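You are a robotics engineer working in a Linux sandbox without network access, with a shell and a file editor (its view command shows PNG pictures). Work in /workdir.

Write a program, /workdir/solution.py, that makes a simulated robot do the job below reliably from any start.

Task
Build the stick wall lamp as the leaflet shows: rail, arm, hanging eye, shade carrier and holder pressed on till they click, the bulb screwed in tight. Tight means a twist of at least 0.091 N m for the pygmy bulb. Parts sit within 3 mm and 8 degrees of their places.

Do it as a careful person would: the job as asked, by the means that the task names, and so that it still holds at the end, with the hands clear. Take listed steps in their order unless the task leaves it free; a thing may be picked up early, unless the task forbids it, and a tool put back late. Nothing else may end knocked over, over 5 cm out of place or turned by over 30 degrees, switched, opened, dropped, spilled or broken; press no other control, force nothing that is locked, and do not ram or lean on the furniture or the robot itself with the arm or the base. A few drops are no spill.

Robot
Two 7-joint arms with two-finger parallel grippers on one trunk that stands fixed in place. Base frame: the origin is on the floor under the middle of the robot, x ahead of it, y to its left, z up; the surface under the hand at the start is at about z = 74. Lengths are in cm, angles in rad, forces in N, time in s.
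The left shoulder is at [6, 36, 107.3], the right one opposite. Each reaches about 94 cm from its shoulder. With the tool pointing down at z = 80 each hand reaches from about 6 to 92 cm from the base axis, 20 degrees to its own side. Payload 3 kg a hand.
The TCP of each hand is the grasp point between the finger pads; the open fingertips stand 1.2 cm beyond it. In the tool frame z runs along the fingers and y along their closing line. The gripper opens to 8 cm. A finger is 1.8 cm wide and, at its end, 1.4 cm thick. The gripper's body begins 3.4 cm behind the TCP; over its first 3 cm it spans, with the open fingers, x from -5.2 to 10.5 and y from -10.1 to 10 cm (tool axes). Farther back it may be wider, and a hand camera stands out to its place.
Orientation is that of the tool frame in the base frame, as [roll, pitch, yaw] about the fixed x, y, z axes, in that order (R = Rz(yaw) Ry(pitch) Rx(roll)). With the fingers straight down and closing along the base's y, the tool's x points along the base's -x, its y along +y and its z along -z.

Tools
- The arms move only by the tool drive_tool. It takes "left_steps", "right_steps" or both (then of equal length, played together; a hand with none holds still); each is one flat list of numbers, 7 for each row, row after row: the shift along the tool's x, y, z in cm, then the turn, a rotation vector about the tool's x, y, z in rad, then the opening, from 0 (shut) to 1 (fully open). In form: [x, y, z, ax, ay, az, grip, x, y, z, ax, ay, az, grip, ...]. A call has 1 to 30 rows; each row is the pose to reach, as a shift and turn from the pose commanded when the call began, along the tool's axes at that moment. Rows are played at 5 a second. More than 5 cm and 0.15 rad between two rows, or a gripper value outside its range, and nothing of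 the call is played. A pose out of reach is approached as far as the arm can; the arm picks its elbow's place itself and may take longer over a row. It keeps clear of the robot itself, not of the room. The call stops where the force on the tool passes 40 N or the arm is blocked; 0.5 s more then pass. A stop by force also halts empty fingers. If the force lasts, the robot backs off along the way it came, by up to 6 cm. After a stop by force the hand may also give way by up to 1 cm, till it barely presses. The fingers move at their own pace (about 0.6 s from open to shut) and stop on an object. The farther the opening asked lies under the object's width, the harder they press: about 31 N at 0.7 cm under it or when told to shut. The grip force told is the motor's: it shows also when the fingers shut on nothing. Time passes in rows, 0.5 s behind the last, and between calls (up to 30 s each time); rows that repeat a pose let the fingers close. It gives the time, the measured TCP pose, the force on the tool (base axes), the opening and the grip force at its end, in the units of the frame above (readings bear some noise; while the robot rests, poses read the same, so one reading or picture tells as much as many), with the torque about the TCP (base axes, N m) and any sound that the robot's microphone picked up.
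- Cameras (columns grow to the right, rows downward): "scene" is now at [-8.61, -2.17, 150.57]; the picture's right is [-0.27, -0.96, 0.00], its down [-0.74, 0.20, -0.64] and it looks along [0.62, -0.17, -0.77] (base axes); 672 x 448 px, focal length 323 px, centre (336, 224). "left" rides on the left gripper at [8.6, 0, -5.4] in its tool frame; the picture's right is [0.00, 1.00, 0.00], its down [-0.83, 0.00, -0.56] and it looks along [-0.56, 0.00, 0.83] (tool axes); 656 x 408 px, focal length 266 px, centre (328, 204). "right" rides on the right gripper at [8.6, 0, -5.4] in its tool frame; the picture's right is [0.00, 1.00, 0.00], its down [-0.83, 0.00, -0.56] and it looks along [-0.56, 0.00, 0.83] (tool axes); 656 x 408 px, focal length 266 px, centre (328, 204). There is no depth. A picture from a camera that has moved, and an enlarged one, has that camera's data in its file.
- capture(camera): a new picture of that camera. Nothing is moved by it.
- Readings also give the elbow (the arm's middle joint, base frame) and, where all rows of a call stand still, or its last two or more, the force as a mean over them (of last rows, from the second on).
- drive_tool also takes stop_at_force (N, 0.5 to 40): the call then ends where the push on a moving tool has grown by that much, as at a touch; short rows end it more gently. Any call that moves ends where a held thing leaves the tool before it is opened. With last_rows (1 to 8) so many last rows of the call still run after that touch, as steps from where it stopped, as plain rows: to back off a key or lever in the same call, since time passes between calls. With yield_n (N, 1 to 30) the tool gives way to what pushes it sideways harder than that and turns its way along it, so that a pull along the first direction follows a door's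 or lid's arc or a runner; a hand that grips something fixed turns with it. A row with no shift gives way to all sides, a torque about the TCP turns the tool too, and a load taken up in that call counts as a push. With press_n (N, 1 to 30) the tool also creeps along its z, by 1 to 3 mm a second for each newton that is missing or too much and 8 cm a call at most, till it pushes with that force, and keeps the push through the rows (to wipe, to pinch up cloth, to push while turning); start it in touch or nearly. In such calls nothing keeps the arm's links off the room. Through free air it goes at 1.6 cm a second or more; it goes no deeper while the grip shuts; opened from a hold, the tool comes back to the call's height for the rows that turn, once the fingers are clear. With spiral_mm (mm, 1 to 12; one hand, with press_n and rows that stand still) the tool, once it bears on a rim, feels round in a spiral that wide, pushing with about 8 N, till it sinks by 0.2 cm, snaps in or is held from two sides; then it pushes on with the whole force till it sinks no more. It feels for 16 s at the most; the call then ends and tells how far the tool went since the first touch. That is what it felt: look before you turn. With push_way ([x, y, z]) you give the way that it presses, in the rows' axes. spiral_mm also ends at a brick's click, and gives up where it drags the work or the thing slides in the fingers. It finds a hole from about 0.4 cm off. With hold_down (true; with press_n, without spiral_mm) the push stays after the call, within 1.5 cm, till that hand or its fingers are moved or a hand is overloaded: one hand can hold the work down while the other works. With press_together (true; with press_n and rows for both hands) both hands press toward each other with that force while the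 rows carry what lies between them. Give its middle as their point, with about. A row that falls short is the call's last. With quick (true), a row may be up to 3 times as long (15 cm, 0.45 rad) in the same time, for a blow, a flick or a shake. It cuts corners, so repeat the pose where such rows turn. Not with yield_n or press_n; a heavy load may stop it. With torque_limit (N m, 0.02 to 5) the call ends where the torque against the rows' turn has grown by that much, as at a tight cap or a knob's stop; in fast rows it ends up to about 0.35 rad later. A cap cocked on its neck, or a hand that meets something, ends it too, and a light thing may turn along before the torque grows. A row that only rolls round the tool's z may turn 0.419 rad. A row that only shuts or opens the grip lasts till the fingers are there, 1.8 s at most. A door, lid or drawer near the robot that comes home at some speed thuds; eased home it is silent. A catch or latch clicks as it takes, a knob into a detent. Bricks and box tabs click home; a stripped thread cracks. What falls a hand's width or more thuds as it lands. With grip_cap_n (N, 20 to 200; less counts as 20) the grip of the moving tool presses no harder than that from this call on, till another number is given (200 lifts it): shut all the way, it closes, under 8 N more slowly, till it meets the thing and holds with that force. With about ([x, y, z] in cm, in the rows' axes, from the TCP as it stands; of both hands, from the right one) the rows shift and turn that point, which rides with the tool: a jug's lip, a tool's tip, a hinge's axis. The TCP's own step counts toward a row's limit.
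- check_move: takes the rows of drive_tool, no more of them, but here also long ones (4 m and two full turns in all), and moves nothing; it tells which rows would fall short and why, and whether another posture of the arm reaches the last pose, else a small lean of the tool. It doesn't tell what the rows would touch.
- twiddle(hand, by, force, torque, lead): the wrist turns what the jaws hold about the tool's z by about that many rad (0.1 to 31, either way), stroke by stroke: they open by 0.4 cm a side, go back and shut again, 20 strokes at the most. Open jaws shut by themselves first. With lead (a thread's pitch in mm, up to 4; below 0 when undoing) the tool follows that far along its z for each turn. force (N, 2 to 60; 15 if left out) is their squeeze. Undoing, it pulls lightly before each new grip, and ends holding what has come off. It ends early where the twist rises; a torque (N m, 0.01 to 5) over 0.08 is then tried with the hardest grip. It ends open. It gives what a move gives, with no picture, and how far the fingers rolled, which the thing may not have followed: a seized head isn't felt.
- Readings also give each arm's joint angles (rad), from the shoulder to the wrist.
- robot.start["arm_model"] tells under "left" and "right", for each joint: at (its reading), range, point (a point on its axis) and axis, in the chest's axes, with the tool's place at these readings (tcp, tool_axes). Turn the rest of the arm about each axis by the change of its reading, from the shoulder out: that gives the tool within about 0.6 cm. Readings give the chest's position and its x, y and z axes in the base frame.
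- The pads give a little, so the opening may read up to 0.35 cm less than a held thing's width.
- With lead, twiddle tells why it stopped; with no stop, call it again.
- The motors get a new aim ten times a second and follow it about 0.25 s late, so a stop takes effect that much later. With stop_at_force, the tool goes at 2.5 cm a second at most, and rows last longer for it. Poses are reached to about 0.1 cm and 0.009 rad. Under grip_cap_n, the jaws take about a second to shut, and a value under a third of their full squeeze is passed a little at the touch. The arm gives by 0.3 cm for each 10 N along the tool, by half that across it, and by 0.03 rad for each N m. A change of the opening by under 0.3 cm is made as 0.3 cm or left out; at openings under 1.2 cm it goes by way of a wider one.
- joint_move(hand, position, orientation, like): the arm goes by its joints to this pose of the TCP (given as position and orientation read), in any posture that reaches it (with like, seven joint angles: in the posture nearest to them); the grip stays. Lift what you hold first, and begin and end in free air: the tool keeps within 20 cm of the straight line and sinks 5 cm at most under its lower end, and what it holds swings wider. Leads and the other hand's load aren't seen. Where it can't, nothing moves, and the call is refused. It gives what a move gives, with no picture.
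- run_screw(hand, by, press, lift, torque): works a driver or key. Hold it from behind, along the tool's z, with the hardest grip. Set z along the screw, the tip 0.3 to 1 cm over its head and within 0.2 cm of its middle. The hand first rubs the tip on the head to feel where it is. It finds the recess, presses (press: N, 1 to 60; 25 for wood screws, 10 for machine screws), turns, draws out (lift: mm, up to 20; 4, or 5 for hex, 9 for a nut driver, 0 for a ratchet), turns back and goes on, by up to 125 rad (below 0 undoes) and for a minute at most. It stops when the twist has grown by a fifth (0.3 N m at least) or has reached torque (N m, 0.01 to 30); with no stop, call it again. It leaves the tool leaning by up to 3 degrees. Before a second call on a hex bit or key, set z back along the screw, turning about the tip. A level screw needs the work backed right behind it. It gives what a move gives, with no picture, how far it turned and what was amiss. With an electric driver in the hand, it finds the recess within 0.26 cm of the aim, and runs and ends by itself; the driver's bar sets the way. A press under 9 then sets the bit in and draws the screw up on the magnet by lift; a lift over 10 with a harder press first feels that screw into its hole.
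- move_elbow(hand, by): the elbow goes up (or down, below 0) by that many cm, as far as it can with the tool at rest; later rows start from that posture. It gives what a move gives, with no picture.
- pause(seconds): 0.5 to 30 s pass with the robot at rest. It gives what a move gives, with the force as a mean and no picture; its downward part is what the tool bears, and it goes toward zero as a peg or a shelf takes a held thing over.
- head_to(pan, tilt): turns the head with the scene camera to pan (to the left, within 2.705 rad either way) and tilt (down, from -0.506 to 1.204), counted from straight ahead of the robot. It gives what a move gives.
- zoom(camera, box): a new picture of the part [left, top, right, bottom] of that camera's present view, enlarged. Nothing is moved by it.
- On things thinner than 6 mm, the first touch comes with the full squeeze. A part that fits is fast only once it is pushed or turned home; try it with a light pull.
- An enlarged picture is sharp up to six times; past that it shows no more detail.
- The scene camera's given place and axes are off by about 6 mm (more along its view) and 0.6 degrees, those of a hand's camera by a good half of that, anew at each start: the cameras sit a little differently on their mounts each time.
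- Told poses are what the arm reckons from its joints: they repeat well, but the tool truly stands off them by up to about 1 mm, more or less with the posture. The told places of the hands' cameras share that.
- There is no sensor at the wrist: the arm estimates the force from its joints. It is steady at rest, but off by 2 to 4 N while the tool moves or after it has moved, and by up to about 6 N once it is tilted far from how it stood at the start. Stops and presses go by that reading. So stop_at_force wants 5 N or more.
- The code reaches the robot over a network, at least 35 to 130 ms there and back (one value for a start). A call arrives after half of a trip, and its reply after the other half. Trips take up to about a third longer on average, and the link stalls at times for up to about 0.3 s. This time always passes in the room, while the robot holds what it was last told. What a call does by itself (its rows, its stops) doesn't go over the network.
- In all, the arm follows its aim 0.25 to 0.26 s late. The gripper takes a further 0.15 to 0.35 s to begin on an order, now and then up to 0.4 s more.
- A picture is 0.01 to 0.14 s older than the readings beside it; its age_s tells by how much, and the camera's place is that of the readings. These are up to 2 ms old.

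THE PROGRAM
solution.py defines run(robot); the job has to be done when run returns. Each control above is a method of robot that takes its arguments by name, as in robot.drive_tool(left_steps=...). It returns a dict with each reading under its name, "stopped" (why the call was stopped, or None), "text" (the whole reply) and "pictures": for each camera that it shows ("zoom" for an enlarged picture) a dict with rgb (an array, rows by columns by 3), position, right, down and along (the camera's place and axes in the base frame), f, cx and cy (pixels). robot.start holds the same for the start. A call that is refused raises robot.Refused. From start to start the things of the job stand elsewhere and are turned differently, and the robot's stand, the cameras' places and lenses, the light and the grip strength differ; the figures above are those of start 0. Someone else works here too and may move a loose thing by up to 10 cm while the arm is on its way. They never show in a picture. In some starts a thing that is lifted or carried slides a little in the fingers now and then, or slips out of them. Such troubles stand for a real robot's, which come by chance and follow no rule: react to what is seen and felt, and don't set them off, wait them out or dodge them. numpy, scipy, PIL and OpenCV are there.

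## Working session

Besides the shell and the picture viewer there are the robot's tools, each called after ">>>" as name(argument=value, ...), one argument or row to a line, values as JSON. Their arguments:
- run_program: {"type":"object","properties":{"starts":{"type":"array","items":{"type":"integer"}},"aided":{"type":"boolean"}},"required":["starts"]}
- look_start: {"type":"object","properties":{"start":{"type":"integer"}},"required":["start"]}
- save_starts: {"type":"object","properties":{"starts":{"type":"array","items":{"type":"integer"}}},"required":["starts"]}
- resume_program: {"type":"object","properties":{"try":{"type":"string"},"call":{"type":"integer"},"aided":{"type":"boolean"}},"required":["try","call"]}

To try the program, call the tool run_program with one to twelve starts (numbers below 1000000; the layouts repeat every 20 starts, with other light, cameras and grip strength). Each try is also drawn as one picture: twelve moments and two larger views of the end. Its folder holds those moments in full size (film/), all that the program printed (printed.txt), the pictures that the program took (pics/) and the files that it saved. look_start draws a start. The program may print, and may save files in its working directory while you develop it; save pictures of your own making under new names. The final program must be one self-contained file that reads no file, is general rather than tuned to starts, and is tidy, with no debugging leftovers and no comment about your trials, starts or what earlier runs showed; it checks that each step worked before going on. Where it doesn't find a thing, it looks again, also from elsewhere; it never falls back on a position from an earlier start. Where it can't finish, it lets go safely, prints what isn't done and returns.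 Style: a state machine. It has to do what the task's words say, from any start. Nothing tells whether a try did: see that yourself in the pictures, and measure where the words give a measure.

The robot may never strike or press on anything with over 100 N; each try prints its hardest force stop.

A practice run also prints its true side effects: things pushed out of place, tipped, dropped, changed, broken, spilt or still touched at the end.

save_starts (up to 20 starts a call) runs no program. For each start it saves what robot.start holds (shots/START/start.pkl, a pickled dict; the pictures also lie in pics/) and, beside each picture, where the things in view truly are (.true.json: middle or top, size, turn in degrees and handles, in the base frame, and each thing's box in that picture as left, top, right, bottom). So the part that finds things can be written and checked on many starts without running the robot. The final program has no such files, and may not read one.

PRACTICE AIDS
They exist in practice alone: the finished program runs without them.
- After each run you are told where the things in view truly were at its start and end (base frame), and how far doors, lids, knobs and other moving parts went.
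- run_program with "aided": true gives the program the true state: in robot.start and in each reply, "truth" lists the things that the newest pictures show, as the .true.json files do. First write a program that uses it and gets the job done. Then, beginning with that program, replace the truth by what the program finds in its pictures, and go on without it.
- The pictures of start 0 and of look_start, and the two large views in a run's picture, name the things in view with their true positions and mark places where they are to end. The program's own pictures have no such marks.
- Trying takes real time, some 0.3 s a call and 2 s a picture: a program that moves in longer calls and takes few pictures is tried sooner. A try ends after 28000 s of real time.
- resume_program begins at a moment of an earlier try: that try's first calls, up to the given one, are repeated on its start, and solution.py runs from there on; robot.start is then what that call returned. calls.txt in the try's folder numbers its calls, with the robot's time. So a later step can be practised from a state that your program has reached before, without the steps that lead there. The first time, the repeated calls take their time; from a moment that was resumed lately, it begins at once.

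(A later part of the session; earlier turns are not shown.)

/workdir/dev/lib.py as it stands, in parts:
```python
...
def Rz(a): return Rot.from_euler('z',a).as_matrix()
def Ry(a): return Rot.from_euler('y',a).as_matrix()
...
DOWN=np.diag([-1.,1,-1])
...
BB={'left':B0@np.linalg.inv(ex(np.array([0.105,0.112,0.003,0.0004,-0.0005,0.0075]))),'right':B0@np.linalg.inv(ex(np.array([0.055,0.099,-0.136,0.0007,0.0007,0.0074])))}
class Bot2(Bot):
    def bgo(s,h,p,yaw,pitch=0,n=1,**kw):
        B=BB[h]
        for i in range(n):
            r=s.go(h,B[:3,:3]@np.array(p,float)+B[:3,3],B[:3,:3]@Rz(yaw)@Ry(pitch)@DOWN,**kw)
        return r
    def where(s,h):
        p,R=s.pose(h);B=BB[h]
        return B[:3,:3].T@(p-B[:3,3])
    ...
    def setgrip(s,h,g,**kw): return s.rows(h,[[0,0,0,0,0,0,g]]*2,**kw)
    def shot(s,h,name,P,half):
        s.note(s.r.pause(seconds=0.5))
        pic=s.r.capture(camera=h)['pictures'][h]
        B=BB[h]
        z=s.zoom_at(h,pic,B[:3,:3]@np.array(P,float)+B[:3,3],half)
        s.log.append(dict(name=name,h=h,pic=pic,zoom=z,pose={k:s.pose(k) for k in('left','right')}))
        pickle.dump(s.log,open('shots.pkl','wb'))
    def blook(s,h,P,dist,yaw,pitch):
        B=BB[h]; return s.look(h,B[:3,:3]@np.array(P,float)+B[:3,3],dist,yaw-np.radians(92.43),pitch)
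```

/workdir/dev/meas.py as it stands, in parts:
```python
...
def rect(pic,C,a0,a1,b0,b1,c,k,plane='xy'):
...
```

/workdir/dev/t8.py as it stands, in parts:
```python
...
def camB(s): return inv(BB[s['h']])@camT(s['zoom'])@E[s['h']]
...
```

```bash
mkdir -p /workdir/src && cd /workdir/src && cat > a_geo.py <<'E'
"""Builds the stick wall lamp with two arms.

Lengths are in cm.  Unless said otherwise, poses are 4x4 matrices in the frame of the craft
board: origin in the middle of its top, x along its long side to the robot's right, y away
from the robot, z up.
"""
import itertools
from dataclasses import dataclass, field

import cv2
import numpy as np
from scipy import ndimage
from scipy.optimize import least_squares
from scipy.spatial import ConvexHull
from scipy.spatial.transform import Rotation

PI = np.pi


# ---------------------------------------------------------------------------- poses

def pose(shift=(0, 0, 0), turn=(0, 0, 0)):
    m = np.eye(4)
    m[:3, :3] = Rotation.from_rotvec(turn).as_matrix()
    m[:3, 3] = shift
    return m


def flat(x, y, z=0.0, yaw=0.0):
    return pose((x, y, z), (0, 0, yaw))


def from_vector(v):
    return pose(v[:3], v[3:6])


def to_vector(m):
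    return np.r_[m[:3, 3], Rotation.from_matrix(m[:3, :3]).as_rotvec()]


def inverse(m):
    out = np.eye(4)
    out[:3, :3] = m[:3, :3].T
    out[:3, 3] = -m[:3, :3].T @ m[:3, 3]
    return out


def apply(m, points):
    return np.asarray(points, float) @ m[:3, :3].T + m[:3, 3]


def apart(a, b):
    """Distance and angle between two poses."""
    v = to_vector(inverse(a) @ b)
    return np.linalg.norm(v[:3]), np.linalg.norm(v[3:])


def between(a, b, share):
    return a @ from_vector(to_vector(inverse(a) @ b) * share)


def raised(m, height):
    return flat(0, 0, height) @ m


def yaw_of(m):
    return np.arctan2(m[1, 0], m[0, 0])


def unit(v):
    return v / np.maximum(np.linalg.norm(v, axis=-1, keepdims=True), 1e-9)


def lattice(*axes):
    return np.stack(np.meshgrid(*axes, indexing="ij"), -1).reshape(-1, len(axes))


def span(reach, step):
    n = int(np.ceil(reach / step - 1e-6))
    return np.arange(-n, n + 1) * step


E
cat > b_models.py <<'E'
# ---------------------------------------------------------------------------- shapes

def box(x0, x1, y0, y1, z0, z1):
    return lattice((x0, x1), (y0, y1), (z0, z1)).astype(float)


def square(half, z0, z1):
    return box(-half, half, -half, half, z0, z1)


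def arc(a, b, radius, start=0.0, end=2 * PI, n=33):
    t = np.linspace(start, end, n)
    return np.c_[a + radius * np.cos(t), b + radius * np.sin(t)]


def level(outline, z):
    return np.c_[np.asarray(outline, float), np.full(len(outline), z)]


def frame(x, half, z):
    return level([(x - half, -half), (x + half, -half), (x + half, half), (x - half, half),
                  (x - half, -half)], z)


def lathe(profile, x=0.0, n=32):
    return np.vstack([level(arc(x, 0, r, n=n + 1)[:-1], z) for r, z in profile])


def slab(outline, y0, y1):
    """An outline in the xz plane, drawn out along y."""
    return np.array([(x, y, z) for x, z in outline for y in (y0, y1)], float)


def stick(a, b, y0, y1, radius=0.475):
    """A lolly stick with round ends about the points a and b of the xz plane."""
    t = np.arctan2(b[1] - a[1], b[0] - a[0])
    return slab(np.vstack([arc(*b, radius, t - PI / 2, t + PI / 2, 11),
                           arc(*a, radius, t + PI / 2, t + 3 * PI / 2, 11)]), y0, y1)


class Shape:
    """A union of convex solids, with the points on its edges that a camera can pick out.

    Marks are further lines on its surface; blanks are solids whose edges do not show."""

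    def __init__(self, solids=(), marks=(), blanks=(), step=0.15):
        hulls = [ConvexHull(s) for s in (*solids, *blanks)]
        self.corners = [h.points[h.vertices] for h in hulls]
        self.planes = [np.unique(h.equations.round(5), axis=0) for h in hulls]
        self.low = np.vstack(self.corners).min(0)
        self.high = np.vstack(self.corners).max(0)
        self.middle = (self.low + self.high) / 2
        rows = [np.zeros((0, 13))]
        for k, hull in enumerate(hulls[:len(solids)]):
            edges = np.vstack([self._samples(*e, step) for e in self._edges(hull)])
            at, n1, n2 = edges[:, :3], edges[:, 6:9], edges[:, 9:12]
            filled = sum(self.holds(at + 0.02 * unit(way), skip=k).astype(int)
                         for way in (n1 - n2, n2 - n1, n1 + n2))
            rows.append(edges[filled % 2 == 0])
        for line in marks:
            rows += [self._samples(a, b, np.zeros(3), np.zeros(3), step)
                     for a, b in zip(line[:-1], line[1:])]
        rows = np.vstack(rows)
        self.at, self.along, self.n1, self.n2 = (rows[:, i:i + 3] for i in (0, 3, 6, 9))
        self.length = rows[:, 12]
        self.sharp = (self.n1 * self.n2).sum(1) < 0.85

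    @staticmethod
    def _edges(hull):
        for i, j in itertools.product(range(len(hull.simplices)), range(3)):
            other = hull.neighbors[i, j]
            n1, n2 = hull.equations[i, :3], hull.equations[other, :3]
            if other > i and n1 @ n2 < 0.9999:
                yield (*hull.points[np.delete(hull.simplices[i], j)], n1, n2)

    @staticmethod
    def _samples(a, b, n1, n2, step):
        length = np.linalg.norm(b - a)
        n = max(1, round(length / step))
        at = a + np.outer((np.arange(n) + 0.5) / n, b - a)
        return np.c_[at, np.tile(np.r_[unit(b - a), n1, n2, length / n], (n, 1))]

    def distance(self, points, skip=None):
        """A lower bound of the distance to the surface; below zero inside."""
        out = np.full(len(points), np.inf)
        for k, (planes, corners) in enumerate(zip(self.planes, self.corners)):
            if k != skip:
                beyond = np.maximum(np.maximum(corners.min(0) - points, points - corners.max(0)), 0)
                far = np.linalg.norm(beyond, axis=1)
                near = (points @ planes[:, :3].T + planes[:, 3]).max(1)
                out = np.minimum(out, np.where(far > 0, np.maximum(far, near), near))
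        return out

    def holds(self, points, skip=None):
        return self.distance(points, skip) < 0

    def hides(self, points, eye):
        """Which of the points this shape hides from the eye."""
        rays = eye - points
        first = 0.04 / np.linalg.norm(rays, axis=1)
        hidden = np.zeros(len(points), bool)
        for planes in self.planes:
            height = points @ planes[:, :3].T + planes[:, 3] + 0.012
            rate = rays @ planes[:, :3].T
            t = -height / np.where(np.abs(rate) < 1e-9, 1e-9, rate)
            enter = np.maximum(np.where(rate <= -1e-9, t, -np.inf).max(1), first)
            leave = np.minimum(np.where(rate > -1e-9, t, np.inf).min(1), 1.0)
            hidden |= enter < leave
        return hidden

    def outline(self, eye):
        """Indices of the creases and contours that face the eye."""
        rays = eye - self.at
        a, b = (rays * self.n1).sum(1), (rays * self.n2).sum(1)
        return np.nonzero(np.where(self.sharp, np.maximum(a, b) >= 0, a * b < 0))[0]


def plate_shape():
    def wall(x0, x1, inner, outer):
        lip = inner + 0.13 * np.sign(outer - inner)
        return np.vstack([box(x0, x1, inner, outer, 0.6, 1.07), box(x0, x1, lip, outer, 1.2, 1.2)])

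    solids = [lathe([(0.25, 0.6), (0.25, 1.3), (0.14, 1.45)], x, 16) for x in (-5.8, 3.2)]
    solids.append(np.vstack([square(0.25, 0.6, 1.35), square(0.13, 1.5, 1.5)]) + (-9.8, 0, 0))
    for side in (1, -1):
        solids += [wall(-8.85, -3.11, 1.43 * side, 1.76 * side),
                   wall(-8.85, -4.65, 0.96 * side, 0.62 * side),
                   box(-8.85, -8.54, 0.96 * side, 1.43 * side, 0.6, 1.19),
                   box(-3.46, -3.11, 0.96 * side, 1.43 * side, 0.6, 1.19)]
    marks = [level([(x, -5.17), (x, 5.17)], 0.6) for x in (-10.64, 10.64)]
    for x, side in itertools.product((np.arange(22) - 10.5) * 0.968, (1, -1)):
        marks.append(level(arc(x, 5.17 * side, 0.475, 0.5 * side, (PI - 0.5) * side, 7), 0.6))
    return Shape(solids, marks, [box(-10.64, 10.64, -5.35, 5.35, 0, 0.6)])


def rail_shape():
    left = np.vstack([arc(-5.225, 0.475, 0.475, PI / 2, 3 * PI / 2, 11),
                      [(-3.21, 0), (-3.21, 0.85), (-3.31, 0.95)]])
    right = np.vstack([arc(5.225, 0.475, 0.475, -PI / 2, PI / 2, 11),
                       [(-2.19, 0), (-2.19, 0.85), (-2.09, 0.95)]])
    return Shape([slab(left, -0.5, 0.5), slab(right, -0.5, 0.5), box(-3.21, -2.19, -0.5, 0.5, 0, 0.65)],
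                 [frame(x, 0.29, 0.95) for x in (-4.5, 4.5)])


def brace_shape():
    return Shape([box(-2.5, 2.5, -0.2, 0.2, 0, 0.95), stick((2.025, 0.475), (2.025, 5.6), -0.2, 0.2),
                  stick((-1.9, 0.75), (1.95, 6.0), -0.2, 0.2)])


def arm_shape():
    legs = [stick((0, 0.475), (0, 10.35), 0.54 * side, 0.94 * side) for side in (1, -1)]
    tenon = np.vstack([arc(0, 11.325, 0.475, 0, PI, 11), [(-0.475, 0.55), (0.475, 0.55)]])
    return Shape([*legs, slab(tenon, -0.5, 0.5)])


def eye_shape():
    ring = [level(arc(-2.05, 0, r, 0.45, 2 * PI - 0.45), 0.15) for r in (0.93, 0.75)]
    return Shape([square(0.6, 0, 1.2), box(-1.25, -0.6, -0.4, 0.4, 0.05, 0.25)],
                 [frame(0, 0.29, 1.2), *ring], [lathe([(0.9, 0.1), (0.9, 0.15)], -2.05, 12)], 0.08)


def carrier_shape():
    ring = lathe([(2.42, 1.6), (2.42, 2.4), (2.2, 2.6)])
    return Shape([square(0.93, 0, 1.2), square(2.9, 1.2, 1.6), ring], [frame(0, 1.05, 2.6)])


def holder_shape():
    return Shape([square(0.9, 0, 0.9), lathe([(1.5, 0.9), (1.5, 4.3)])], [level(arc(0, 0, 0.9), 4.3)])


def bulb_shape():
    return Shape([lathe([(0.3, 0), (0.66, 0.4), (0.66, 1.9)], n=24), lathe([(0.8, 1.9), (0.8, 2.3)], n=24)])


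def shade_shape():
    slat = np.vstack([arc(0, 10.925, 0.475, 0, PI, 11), [(-0.475, 0), (0.475, 0)]])
    return Shape([apply(flat(0, 0, 0, k * PI / 8), slab(slat, 2.6, 2.8)) for k in range(16)], step=0.3)


E
cat > c_fit.py <<'E'
# ---------------------------------------------------------------------------- fitting shapes to pictures

class View:
    """A picture with the pose of its camera, and the solids that may block the sight."""

    def __init__(self, picture, camera, blockers=()):
        self.rgb = np.asarray(picture["rgb"], np.float32)[..., :3]
        self.f, self.centre = picture["f"], np.array([picture["cx"], picture["cy"]], float)
        self.size = np.array(self.rgb.shape[1::-1])
        self.camera, self.blockers = camera, list(blockers)
        self._maps = {}

    def project(self, points):
        """Pixel coordinates and depths."""
        q = (points - self.camera[:3, 3]) @ self.camera[:3, :3]
        depth = np.maximum(q[..., 2], 1e-3)
        return self.centre + self.f * q[..., :2] / depth[..., None], depth

    def cast(self, pixels, z=0.0):
        """Where the rays through these pixels meet a level plane."""
        rays = np.c_[(pixels - self.centre) / self.f, np.ones(len(pixels))] @ self.camera[:3, :3].T
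        return self.camera[:3, 3] + rays * ((z - self.camera[2, 3]) / np.minimum(rays[:, 2:], -1e-3))

    def shows(self, pixels, margin=3):
        return ((pixels > margin) & (pixels < self.size - margin)).all(-1)

    @staticmethod
    def sample(image, pixels):
        grid = (pixels.reshape(len(pixels), -1, 2) - 0.5).astype(np.float32)
        out = cv2.remap(image, grid, None, cv2.INTER_LINEAR, borderMode=cv2.BORDER_REPLICATE)
        return out.reshape(pixels.shape[:-1] + image.shape[2:])

    def edge_maps(self, slack):
        """For twelve directions, how clear an edge lies within slack pixels of each pixel."""
        slack = max(1, round(slack))
        if slack not in self._maps:
            blur = max(1.0, 0.3 * slack)
            image = cv2.GaussianBlur(self.rgb, (0, 0), blur)
            gain = (blur + 1.0) / 8 / (image.mean(2, keepdims=True) + 25)
            gx, gy = (cv2.Sobel(image, cv2.CV_32F, *d) * gain for d in ((1, 0), (0, 1)))
            xx, xy, yy = (gx * gx).mean(2), (gx * gy).mean(2), (gy * gy).mean(2)
            disc = cv2.getStructuringElement(cv2.MORPH_ELLIPSE, (2 * slack + 1,) * 2)
            maps = []
            for t in np.arange(12) * PI / 12:
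                c, s = np.float32(np.cos(t)), np.float32(np.sin(t))
                across = c * c * xx + 2 * c * s * xy + s * s * yy
                clear = (across / (xx + yy + 1e-9)) ** 4 * across / (across + 0.06 ** 2)
                maps.append(cv2.GaussianBlur(cv2.dilate(clear, disc), (0, 0), 0.5 * slack))
            self._maps[slack] = np.array(maps)
        return self._maps[slack]


@dataclass
class Body:
    """A shape at a pose, which a fit may change by about `play` along and about the axes `axes`."""
    shape: Shape
    pose: np.ndarray
    play: tuple = (0, 0, 0, 0, 0, 0)
    axes: np.ndarray = None
    support: float = 0.0
    seen: float = 0.0

    def pivot(self):
        return self.pose @ pose(self.shape.middle) if self.axes is None else self.axes


def visible_edges(view, body, others):
    """Edge points of a body in a view: places, pixels, normals, pixels per cm and lengths."""
    eye = view.camera[:3, 3]
    shape = body.shape
    index = shape.outline(apply(inverse(body.pose), eye))
    points = apply(body.pose, shape.at[index])
    keep = view.shows(view.project(points)[0]) & (points[:, 2] > -0.02)
    for other in (body, *others, *view.blockers):
        back = inverse(other.pose)
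        keep[keep] = ~other.shape.hides(apply(back, points[keep]), apply(back, eye))
    index, points = index[keep], points[keep]
    pixels, depth = view.project(points)
    run = (view.project(points + 0.01 * shape.along[index] @ body.pose[:3, :3].T)[0] - pixels) / 0.01
    scale = view.f / depth
    length = shape.length[index] * np.linalg.norm(run, axis=1) / scale
    return points, pixels, unit(run[:, ::-1] * (1, -1)), scale, length


def nearest_edges(view, pixels, normals, reach):
    """Offset in pixels and clearness of the best edge along each normal."""
    steps = np.arange(-np.ceil(reach) - 4, np.ceil(reach) + 4.1, 0.5)
    sideways = (normals[:, ::-1] * (1, -1))[:, None, None] * np.linspace(-2, 2, 3)[:, None]
    patch = view.sample(view.rgb, (pixels[:, None] + normals[:, None] * steps[:, None])[:, :, None] + sideways)
    profile = patch.mean(2)
    slope = np.sqrt((ndimage.gaussian_filter1d(profile, 2.0, axis=1, order=1) ** 2).mean(2)) * 2
    contrast = 2 * slope / (profile.mean(2) + 25)
    clear = contrast ** 2 / (contrast ** 2 + 0.05 ** 2)
    peak = (slope >= np.roll(slope, 1, 1)) & (slope > np.roll(slope, -1, 1)) & (np.abs(steps) <= reach)
    merit = peak * clear * contrast ** 0.3 * np.exp(-(steps / reach) ** 2)
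    rows, k = np.arange(len(pixels)), merit.argmax(1).clip(1, len(steps) - 2)
    before, at, after = (slope[rows, k + d] for d in (-1, 0, 1))
    offset = steps[k] + (0.25 * (before - after) / np.minimum(before - 2 * at + after, -1e-6)).clip(-0.5, 0.5)
    return offset, clear[rows, k] * peak[rows, k]


def refine(views, bodies, fixed=(), reaches=(0.15, 0.1, 0.06, 0.05), camera_play=None):
    """Moves the bodies, and the cameras if they have play, till the edges match the pictures."""
    play = np.concatenate([b.play for b in bodies] + [camera_play or (0,) * 6] * len(views))
    free = play > 0
    total = np.zeros(len(play))
    for reach in reaches:
        rows, misses, weights, owners, lengths = [], [], [], [], []
        for (v, view), (b, body) in itertools.product(enumerate(views), enumerate(bodies)):
            others = [o for o in (*bodies, *fixed) if o is not body]
            points, pixels, normals, scale, length = visible_edges(view, body, others)
            if not len(points):
                continue
            offset, clear = nearest_edges(view, pixels, normals, max(1.5, reach * np.median(scale)))
            lever = np.c_[normals, -((pixels - view.centre) / view.f * normals).sum(1)] @ view.camera[:3, :3].T
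            row = np.zeros((len(points), len(play)))
            for column, axes, sign in ((b, body.pivot(), 1), (len(bodies) + v, view.camera, -1)):
                local = lever @ axes[:3, :3]
                row[:, 6 * column:6 * column + 6] = sign * np.c_[local, np.cross(apply(inverse(axes), points), local)]
            rows.append(row[:, free])
            misses.append(offset / scale)
            weights.append(clear)
            lengths.append(length)
            owners.append(np.full(len(points), b))
        if not rows:
            break
        rows, misses, weights, owners, lengths = map(np.concatenate, (rows, misses, weights, owners, lengths))
        step, left = np.zeros(len(play)), misses
        for _ in range(5):
            w = weights * lengths / 0.03 ** 2 / (1 + (left / (0.35 * reach)) ** 2)
            step[free] = np.linalg.solve(rows.T @ (rows * w[:, None]) + np.diag(play[free] ** -2.0),
                                         rows.T @ (w * misses) - total[free] / play[free] ** 2)
            left = misses - rows @ step[free]
        total += step
        for b, body in enumerate(bodies):
            axes = body.pivot()
            body.pose = axes @ from_vector(step[6 * b:6 * b + 6]) @ inverse(axes) @ body.pose
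            mine = owners == b
            body.seen = lengths[mine].sum()
            body.support = (weights * lengths * np.exp(-(left / 0.04) ** 2))[mine].sum() / max(body.seen, 1.0)
        for v, view in enumerate(views, len(bodies)):
            view.camera = view.camera @ from_vector(step[6 * v:6 * v + 6])


def search(views, body, moves, slack, fixed=(), keep=3):
    """The best distinct poses among moves (vectors in the body's pivot axes) by their edges."""
    axes = body.pivot()
    turns = Rotation.from_rotvec(moves[:, 3:]).as_matrix()
    score = np.zeros(len(moves))
    for view in views:
        points, _, normals, scale, length = visible_edges(view, body, fixed)
        if len(points) < 5:
            continue
        pick = np.searchsorted(np.cumsum(length), (np.arange(200) + 0.5) / 200 * length.sum())
        maps = view.edge_maps(slack * np.median(scale))
        way = np.round(np.arctan2(normals[pick, 1], normals[pick, 0]) / PI * 12).astype(int) % 12
        local = apply(inverse(axes), points[pick]) @ turns.transpose(0, 2, 1) + moves[:, None, :3]
        pixels = view.project(apply(axes, local))[0]
        u, v = np.moveaxis(pixels.clip(0, view.size - 1).astype(int), -1, 0)
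        score += np.where(view.shows(pixels, 0), maps[way, v, u], 0.2).mean(1) * length.sum()
    metric = moves * np.r_[1, 1, 1, [np.linalg.norm(body.shape.high - body.shape.low) / 3] * 3]
    found = []
    while len(found) < keep and score.max() > 0:
        best = score.argmax()
        found.append(axes @ from_vector(moves[best]) @ inverse(axes) @ body.pose)
        score[np.linalg.norm(metric - metric[best], axis=1) < 2.5 * slack] = 0
    return found


def locate(views, body, ranges, fixed=(), step=0.12):
    """Fits a body that may be off by the given ranges along and about its pivot axes."""
    radius = np.linalg.norm(body.shape.high - body.shape.low) / 2
    while True:
        grids = [span(r, step if k < 3 else step / radius * 1.5) for k, r in enumerate(ranges)]
        if np.prod([len(g) for g in grids]) < 12000:
            break
        step *= 1.15
    best = Body(body.shape, body.pose, body.play, body.axes)
    for start in search(views, body, lattice(*grids), 0.6 * step, fixed):
        trial = Body(body.shape, start, body.play, body.axes)
        refine(views, [trial], fixed, (1.3 * step, 0.12, 0.08, 0.05))
        if trial.support * trial.seen > best.support * best.seen:
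            best = trial
    return best


E
cd ../dev; cat > tl.py <<'E'
import sys,pickle,glob,time
for f in sorted(glob.glob('/workdir/src/[a-z]_*.py')): exec(compile(open(f).read(),f,'exec'))
np.set_printoptions(precision=3,suppress=True,linewidth=170)
def row(ims):
    H=max(i.shape[0] for i in ims)
    return np.hstack([np.pad(i,((0,H-i.shape[0]),(0,4),(0,0))) for i in ims])
def put(ims,name,cols=None):
    if cols: ims=[row(ims[i:i+cols]) for i in range(0,len(ims),cols)]
    W=max(i.shape[1] for i in ims)
    cv2.imwrite('/workdir/v/'+name,np.vstack([np.pad(i,((0,4),(0,W-i.shape[1]),(0,0))) for i in ims])[...,::-1])
def overlay(view,bodies,fixed=(),k=1.0,crop=False):
    im=cv2.resize(view.rgb.astype(np.uint8),None,fx=k,fy=k,interpolation=cv2.INTER_CUBIC); A=[]
    for b in bodies:
        P,px,n,sc,L=visible_edges(view,b,[o for o in (*bodies,*fixed) if o is not b])
        if not len(P): continue
        off,cl=nearest_edges(view,px,n,max(1.5,0.06*np.median(sc))); A.append(px*k)
        for p,o,c,s in zip(px,off,cl,sc):
            col=(0,0,255) if c>.3 and abs(o/s)<.025 else (255,0,0) if c>.3 else (255,0,255)
            cv2.circle(im,tuple(int(x) for x in (p*k-.5)*16),16,col,-1,cv2.LINE_AA,4)
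    if crop and A:
        A=np.vstack(A); lo=np.maximum(A.min(0)-20,0).astype(int); hi=(A.max(0)+20).astype(int); im=im[lo[1]:hi[1],lo[0]:hi[0]]
    return np.ascontiguousarray(im[::-1,::-1])
E
cat > t10.py <<'E'
from tl import *
S=pickle.load(open('S2.pkl','rb'))
items={'plate':(plate_shape,range(0,8),(0,2,0)),'rail':(rail_shape,range(8,12),(-20.5,-8.5,.8)),'eye':(eye_shape,range(12,16),(-30,-4.5,0)),'brace':(brace_shape,range(16,20),(-18.5,.5,0)),
'arm':(arm_shape,range(20,24),(-29,6,0)),'carrier':(carrier_shape,range(24,27),(19,-7.5,0)),'holder':(holder_shape,range(27,30),(19,4.5,.1)),'bulb':(bulb_shape,range(30,33),(29.5,-7.5,0)),'shade':(shade_shape,range(33,36),(29.5,5.5,0))}
rows=[]
for n in sys.argv[1:]:
    fn,idx,p=items[n]; t=time.time(); sh=fn(); t1=time.time()-t
    V=[View(S[i]['zoom'],S[i]['Cz']) for i in idx]
    b=locate(V,Body(sh,flat(*p),(1,1,.2,0,0,.2)),(.5,.5,0,0,0,.1))
    print(n,len(sh.at),to_vector(b.pose),'sup %.2f seen %.1f'%(b.support,b.seen),'t %.2f %.2f'%(t1,time.time()-t))
    for v in V:
        c=locate([v],Body(sh,flat(*p),(1,1,0,0,0,.2)),(.5,.5,0,0,0,.1)); print('    ',to_vector(c.pose)[[0,1,5]],'%.2f'%c.support)
    rows.append(row([overlay(v,[b],k=1.0 if n in('plate','rail') else 1.4,crop=True) for v in V[:4]]))
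put(rows,'a.png')
E
python3 t10.py plate rail eye brace
```

```text
plate 1582 [0.001 1.996 0.009 0.    0.    0.   ] sup 0.74 seen 473.0 t 0.04 1.53
     [-0.002  2.001  0.001] 0.77
     [-0.001  1.998 -0.001] 0.77
     [-0.011  2.006  0.001] 0.72
     [ 0.003  1.998 -0.   ] 0.74
     [0.    1.999 0.001] 0.66
     [ 0.006  1.993 -0.002] 0.67
     [-0.002  2.009 -0.001] 0.63
     [-0.004  2.003  0.003] 0.66
rail 552 [-20.503  -8.503   0.797   0.      0.      0.   ] sup 0.89 seen 160.4 t 0.01 0.44
     [-20.502  -8.499   0.   ] 0.86
     [-20.505  -8.506   0.   ] 0.91
     [-20.504  -8.506  -0.   ] 0.89
     [-20.502  -8.506   0.   ] 0.89
eye 416 [-30.006  -4.501  -0.03    0.      0.     -0.005] sup 0.78 seen 77.9 t 0.01 0.55
     [-30.022  -4.498  -0.008] 0.76
     [-30.003  -4.515  -0.014] 0.79
     [-30.024  -4.512   0.004] 0.81
     [-29.984  -4.518  -0.001] 0.80
brace 470 [-18.506   0.493  -0.022   0.      0.      0.004] sup 0.68 seen 114.8 t 0.01 0.40
     [-18.484   0.497  -0.001] 0.93
     [-18.507   0.489   0.008] 0.62
     [-18.533   0.48    0.005] 0.71
     [-18.489   0.482  -0.007] 0.70
```

View /workdir/v/a.png

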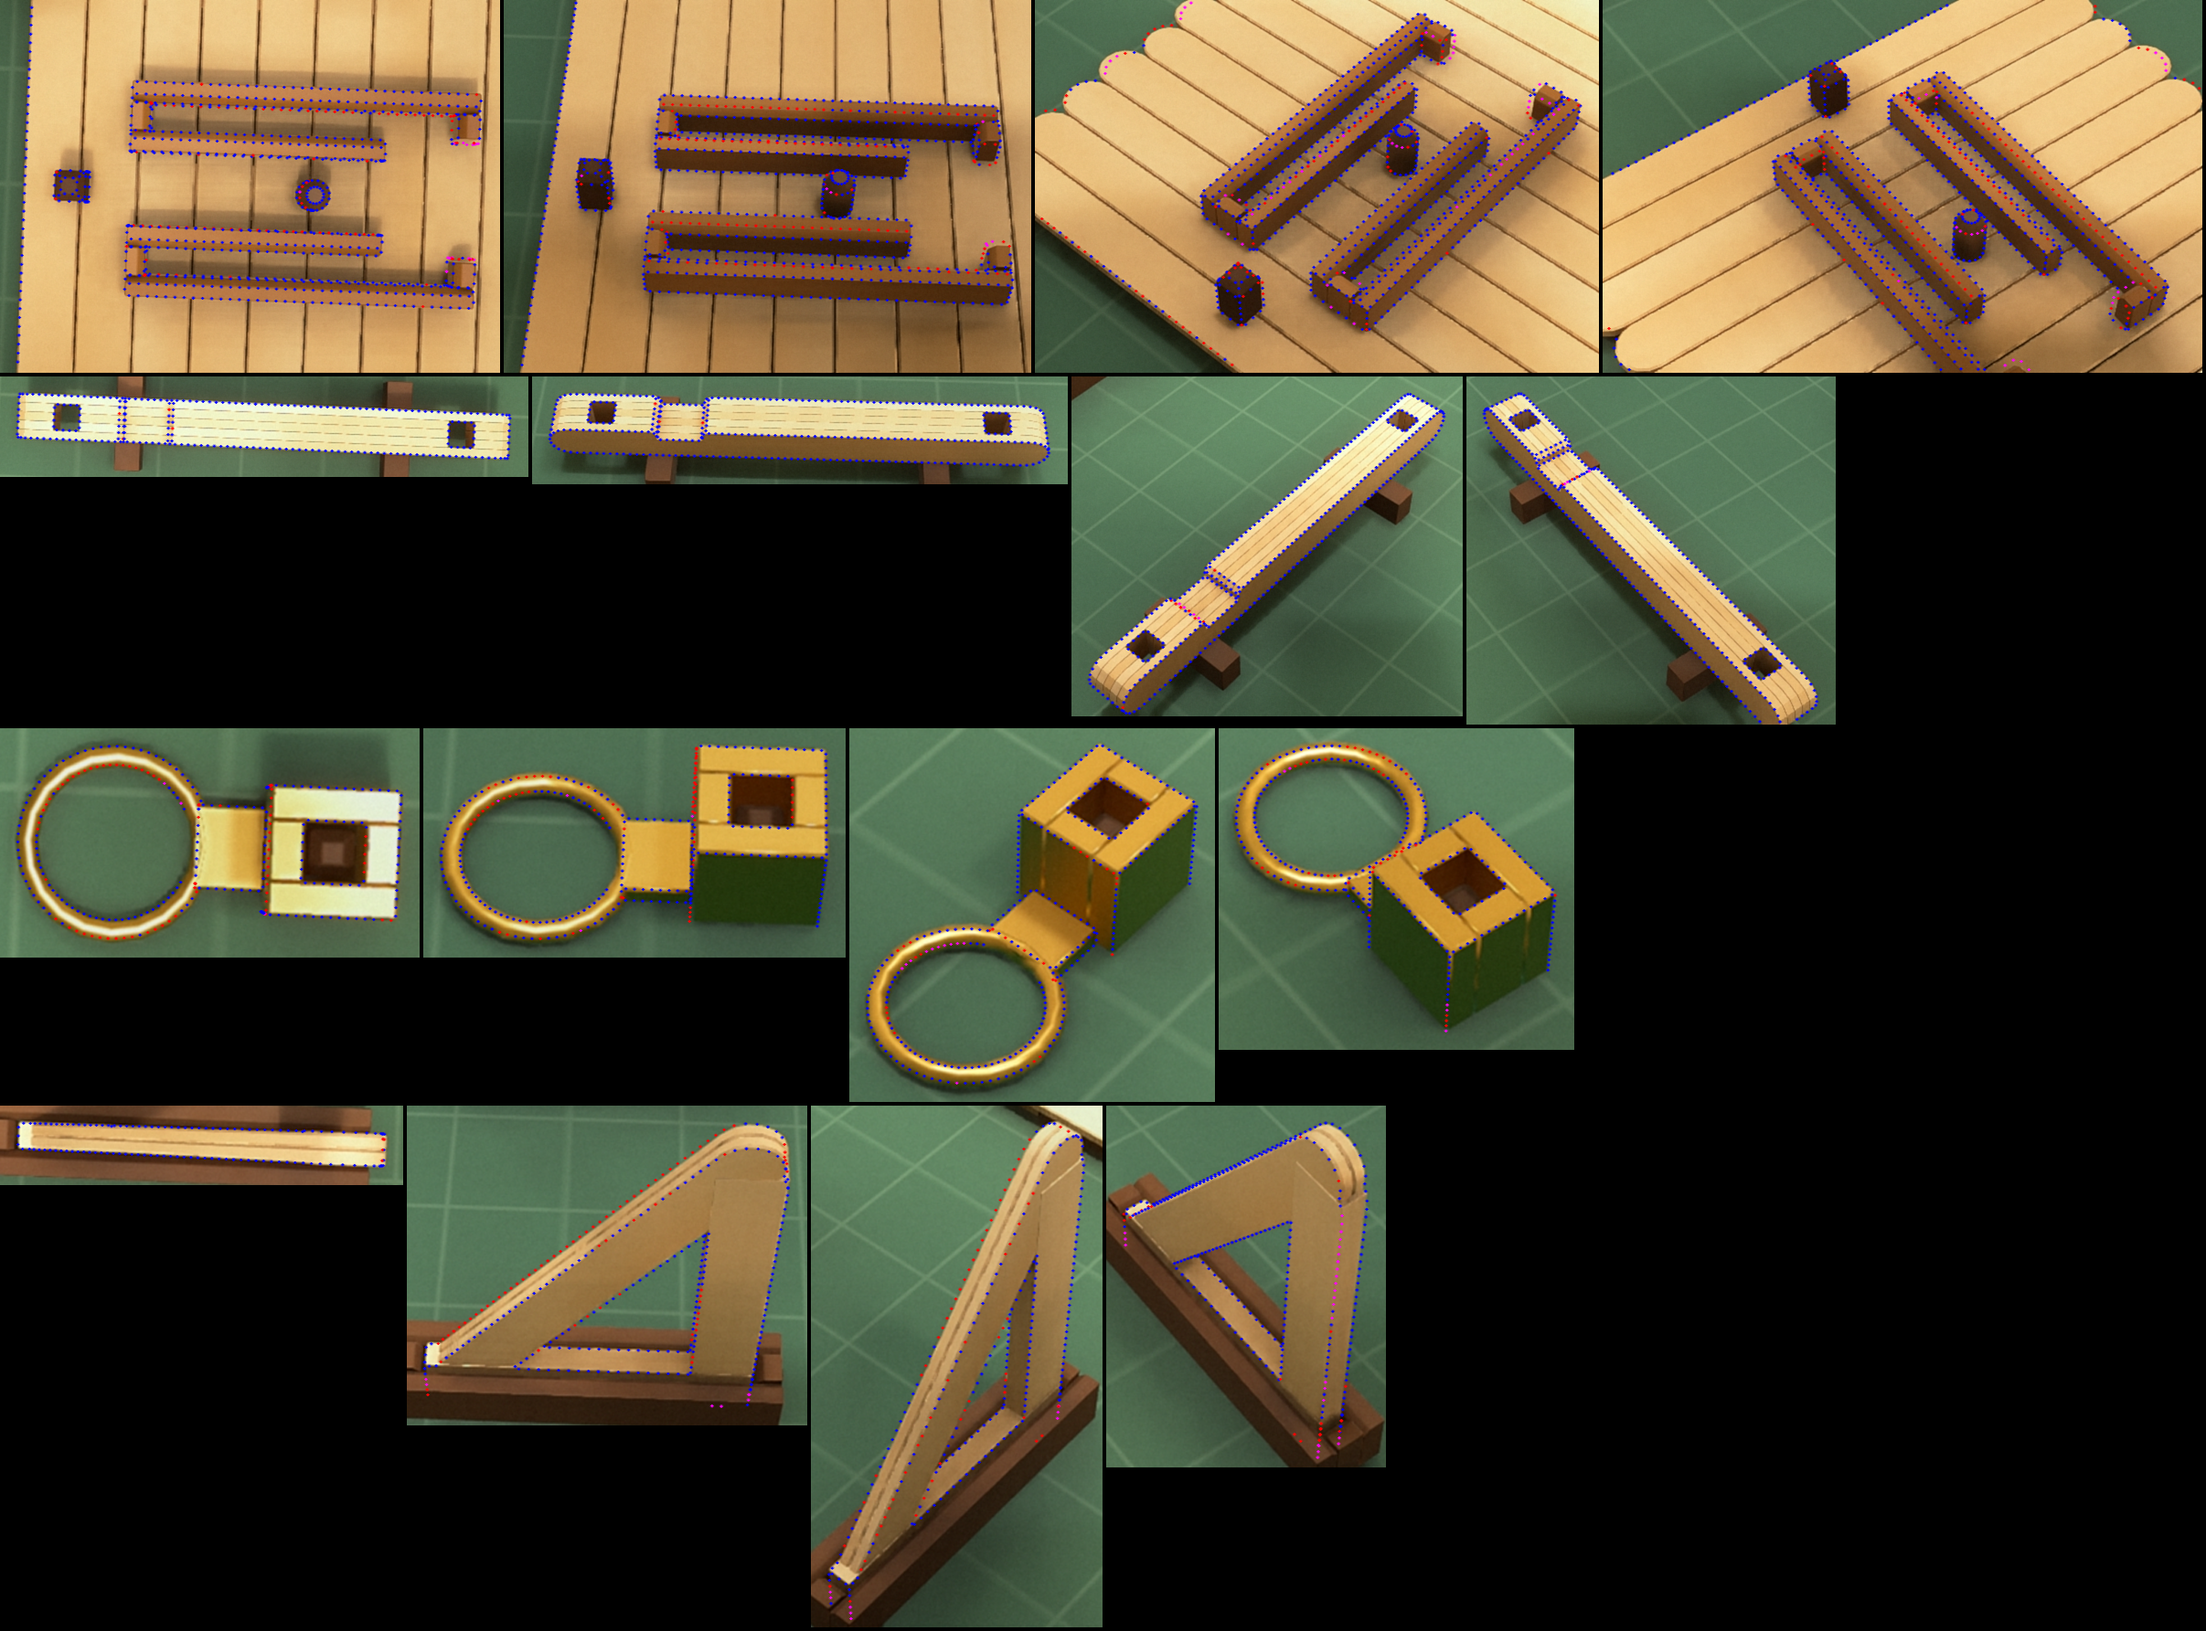

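```bash
cd /workdir/dev; sed -i 's/k=1.0 if n in(.plate.,.rail.) else 1.4/k=0.9/' t10.py; python3 t10.py arm carrier holder bulb shade
```

```text
arm 1151 [-28.974   5.994   0.045   0.      0.     -0.029] sup 0.61 seen 143.7 t 0.01 0.56
     [-28.999   5.998   0.002] 0.89
     [-29.036   6.002   0.044] 0.74
     [-28.813   6.141  -0.026] 0.67
     [-29.192   6.127  -0.003] 0.64
carrier 1020 [19.002 -7.499  0.041  0.     0.     0.   ] sup 0.79 seen 199.8 t 0.01 0.45
     [19.004 -7.501  0.   ] 0.88
     [19.004 -7.469  0.   ] 0.74
     [18.975 -7.483 -0.   ] 0.78
holder 1016 [19.     4.5    0.076  0.     0.     0.168] sup 0.79 seen 61.4 t 0.01 0.35
     [19.001  4.499 -0.   ] 0.99
     [18.999  4.488 -0.016] 0.72
     [19.011  4.493  0.145] 0.72
bulb 528 [29.504 -7.5   -0.026  0.     0.    -0.108] sup 0.66 seen 25.0 t 0.01 0.19
     [29.501 -7.498  0.112] 0.84
     [29.507 -7.541 -0.002] 0.59
     [29.531 -7.524 -0.111] 0.60
shade 2928 [29.495  5.496 -0.014  0.     0.    -0.   ] sup 0.72 seen 511.7 t 0.05 0.83
     [29.495  5.504  0.001] 0.76
     [29.496  5.479 -0.001] 0.72
     [29.506  5.485  0.   ] 0.70
```

View /workdir/v/a.png

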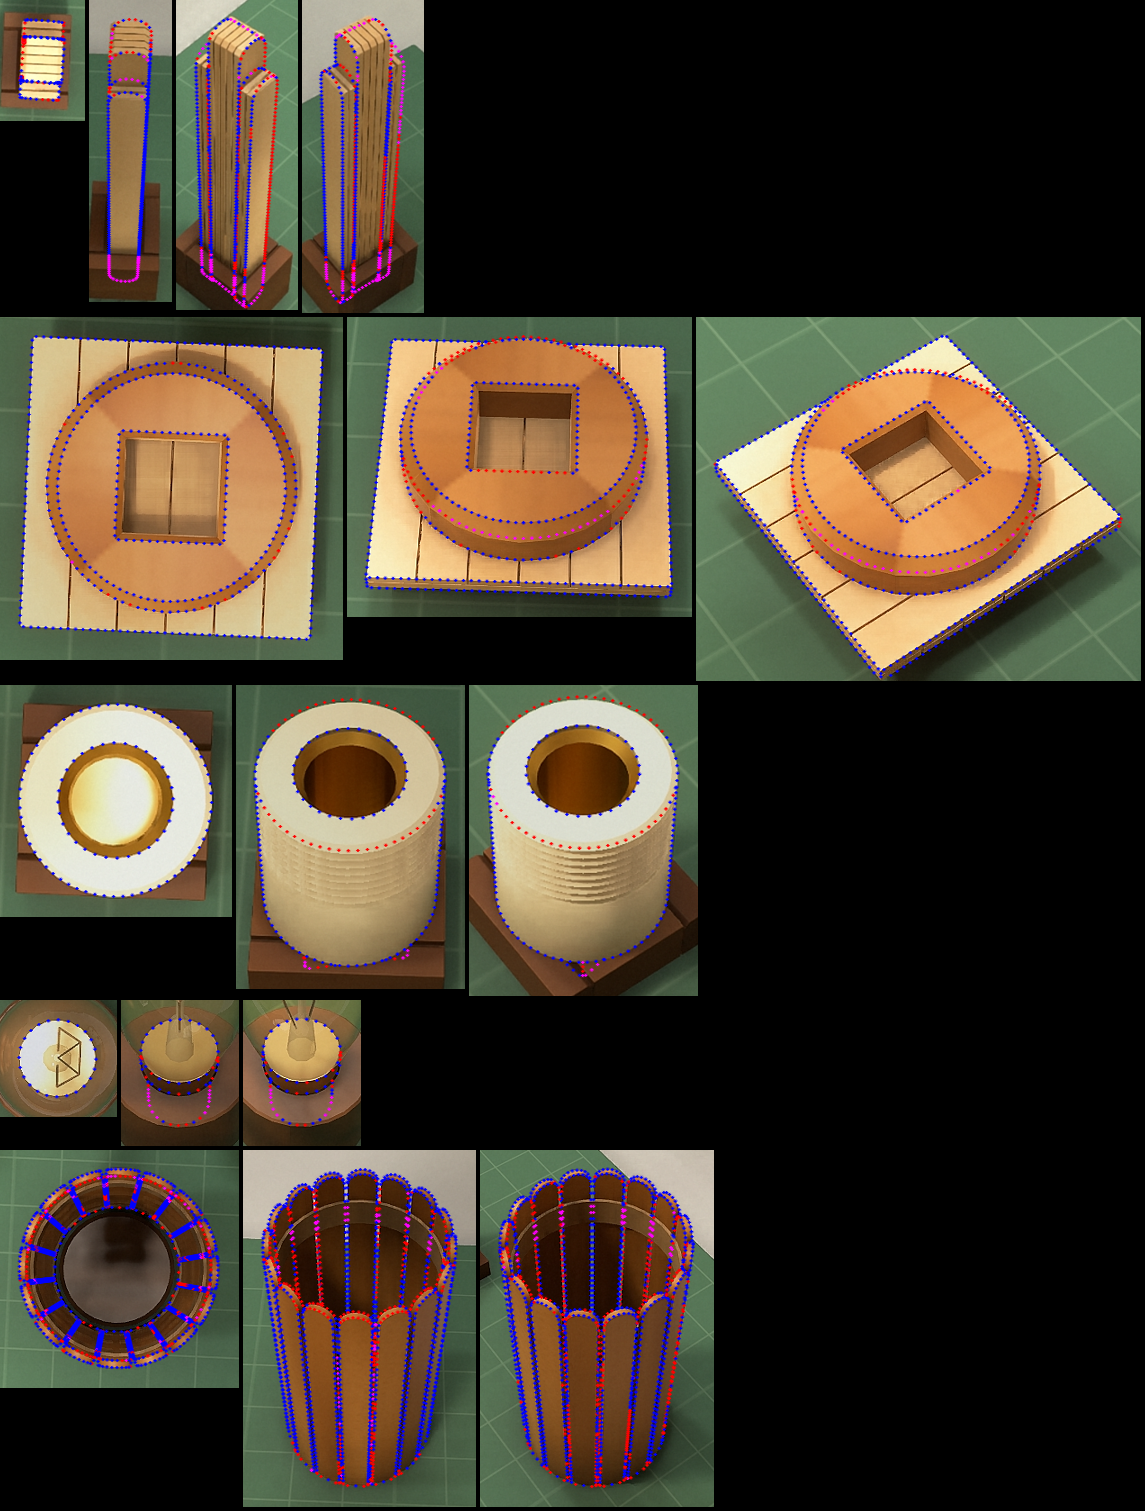

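```bash
cd /workdir; cat > dev/e3.py <<'E'
def run(robot):
    import builtins; pr=builtins.print
    globals()['print']=lambda *a,**k:None
    b=Bot2(robot); L='left';R='right'
    def item(h,o,name,p,yaw,pitch,g,st,zs,half,turn,cap=200):
        p=np.array(p,float); top=[p[0],p[1],22]
        b.bgo(h,top,yaw,pitch,grip=g); b.bgo(h,p,yaw,pitch,n=2,stop_at_force=10); b.setgrip(h,0,grip_cap_n=cap); pr(name,b.where(h),b.last[h+'_finger_gap'])
        b.bgo(h,[p[0],p[1],26],yaw,pitch)
        for y in(yaw,yaw+turn):
            b.bgo(h,[st,2,26],y,pitch,n=2)
            for z,hf in zip(zs,half):
                P=[st,2,26-p[2]+z]
                b.blook(o,P,24,np.pi if o==R else 0,-0.97); b.shot(o,name,P,hf); b.log[-1]['grasp']=(p,yaw,pitch); b.log[-1]['gap']=b.last[h+'_finger_gap']
        b.bgo(h,[p[0],p[1],26],yaw,pitch); b.bgo(h,p+[0,0,3],yaw,pitch,n=2); b.bgo(h,p+[0,0,.1],yaw,pitch,stop_at_force=6); b.setgrip(h,g); b.bgo(h,top,yaw,pitch)
    item(L,R,'arm',[-29,6,7],0,0,0.5,-14,[0.5,11],[2.5,2.5],np.pi/2) if 0 else None
    item(L,R,'arm',[-29,6,9.8],0,0,0.5,-14,[0.5],[2.5],np.pi/2)
    item(L,R,'brace',[-16.9,.5,6],0,0,0.3,-14,[3],[6],np.pi/2)
    item(L,R,'eye',[-30,-4.5,1.55],0,0,0.4,-14,[.6],[3.5],np.pi/2)
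    b.bgo(L,[-20,-20,30],0,0)
    for yaw in(np.pi,np.pi*.6):
        b.blook(R,[-29,6,11],24,yaw,-0.97) if 0 else None
    b.bgo(R,[20,-5,30],np.pi,0)
    for yaw in(0.0,np.pi/2):
        b.blook(L,[-29,6,11],22,yaw,-0.97); b.shot(L,'armtop',[-29,6,11],2.5)
    b.bgo(L,[-20,-5,32],0,0)
    item(R,L,'carrier',[19,-7.5,1.8],np.pi,0.2,1,14,[1],[4.5],-np.pi/4)
    item(R,L,'holder',[19,4.5,3.5],np.pi/2,0,.7,14,[2],[4.5],np.pi/2) if 0 else None
    item(R,L,'holder',[19,4.5,3.5],np.pi*1.2,0.0,.7,14,[2],[4.5],-np.pi*.2)
    item(R,L,'bulb',[29.5,-7.5,4.4],np.pi,0,.7,14,[3],[6],-np.pi/2,cap=20)
    item(R,L,'shade',[29.5,5.5,9.6],np.pi,0,1,14,[1.5],[4.5],-np.pi/8,cap=20)
    pickle.dump(b.log,open('shots.pkl','wb'))
E
cat dev/lib.py dev/e3.py > solution.py
```

```text
(no output)
```

>>> run_program(
  starts=[0],
)

```text
start 0: the program ran to its end; ended at 255 s after 172 calls; force stops 0; side effects: none; picture: runs/013_start0/film.png
truly, at the start (base frame, cm): slatted back plate middle [52.9, -13.6, 76.6], turned -92.0 degrees; triangle brace middle [52.2, 5.0, 79.1], turned -92.0 degrees; triangle brace middle [59.1, 4.7, 79.1], turned -92.0 degrees; drum shade middle [55.1, -43.2, 81.6], turned -92.0 degrees; notched rail middle [43.2, 7.4, 77.2], turned -92.0 degrees; forked arm middle [58.1, 15.2, 81.8], turned -92.0 degrees; hanging eye middle [47.7, 17.9, 76.5], turned -92.0 degrees; shade carrier middle [42.6, -32.1, 77.2], turned -92.0 degrees; ribbed bulb holder middle [54.5, -32.7, 78.1], turned -92.0 degrees; pygmy bulb middle [42.1, -42.6, 79.1], turned -92.0 degrees; green craft board middle [50.9, -13.5, 76.1], turned -92.0 degrees; stick wall lamp leaflet middle [81.0, -12.3, 87.3], turned -89.0 degrees
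truly, at the end (base frame, cm): slatted back plate middle [52.8, -13.5, 76.6], turned -92.0 degrees; triangle brace middle [52.0, 5.1, 79.1], turned -92.0 degrees; triangle brace middle [59.0, 4.7, 79.1], turned -92.0 degrees; drum shade middle [55.0, -43.1, 81.6], turned -93.0 degrees; notched rail middle [43.1, 7.4, 77.2], turned -92.0 degrees; forked arm middle [57.9, 15.3, 81.8], turned -92.0 degrees; hanging eye middle [47.6, 17.9, 76.5], turned -92.0 degrees; shade carrier middle [42.5, -32.2, 77.2], turned -92.0 degrees; ribbed bulb holder middle [54.4, -32.6, 78.1], turned -92.0 degrees; pygmy bulb middle [42.0, -42.6, 79.1], turned -92.0 degrees; green craft board middle [50.8, -13.5, 76.1], turned -92.0 degrees; stick wall lamp leaflet middle [81.0, -12.3, 87.3], turned -89.0 degrees
arm [-28.975   5.971   9.731] 1.82
brace [-16.952   0.547   5.995] 0.35
eye [-29.997  -4.519   1.576] 1.12
carrier [18.994 -7.478  1.735] 5.71
holder [19.019  4.482  3.524] 2.83
bulb [29.517 -7.525  4.408] 2.48
shade [29.441  5.46   9.557] 5.6
```

```bash
cd /workdir/dev; cat > t11.py <<'E'
from t8 import *
S=pickle.load(open('../runs/013_start0/shots.pkl','rb'))
ims=[]
def Rt(i,*a,**k):
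    s=S[i]; o='left' if s['h']=='right' else 'right'
    if 'grasp' in s:
        p,R=s['pose'][o]; g,yaw,pitch=s['grasp']
        Tp=inv(BB[o])@T(R,p)@inv(T(Rz(yaw)@Ry(pitch)@DOWN,[0,0,g[2]]))
    else: Tp=T(p=[-29,6,0])
    return rect(s['zoom'],inv(Tp)@camB(s),*a,**k)
print([(i,s['name']) for i,s in enumerate(S)])
put([row([Rt(0,-1.3,1.3,-.5,2,.475,150,plane='yz'),Rt(1,-1,1,-.5,2,-.9,150,plane='xz'),Rt(6,-1.3,1.3,9.7,12.2,-.475,150,plane='yz'),Rt(7,-1,1,9.7,12.2,-.5,150,plane='xz')]),
 row([Rt(3,-3,3,-.4,6.8,-.2,70,plane='xz'),Rt(5,-3.3,1,-.5,1.6,-.6,130,plane='xz'),Rt(8,-3.2,3.2,-.5,3,0,80,plane='yz')]),
 row([Rt(11,-2,2,-.4,4.6,0,90,plane='yz'),Rt(12,-1.8,1.8,-.4,6.8,0,75,plane='yz'),Rt(13,-1.8,1.8,-.4,6.8,0,75,plane='xz'),Rt(14,-3.2,3.2,-.5,4,0,80,plane='yz')])],'a.png')
E
python3 t11.py
```

```text
[(0, 'arm'), (1, 'arm'), (2, 'brace'), (3, 'brace'), (4, 'eye'), (5, 'eye'), (6, 'armtop'), (7, 'armtop'), (8, 'carrier'), (9, 'carrier'), (10, 'holder'), (11, 'holder'), (12, 'bulb'), (13, 'bulb'), (14, 'shade'), (15, 'shade')]
```

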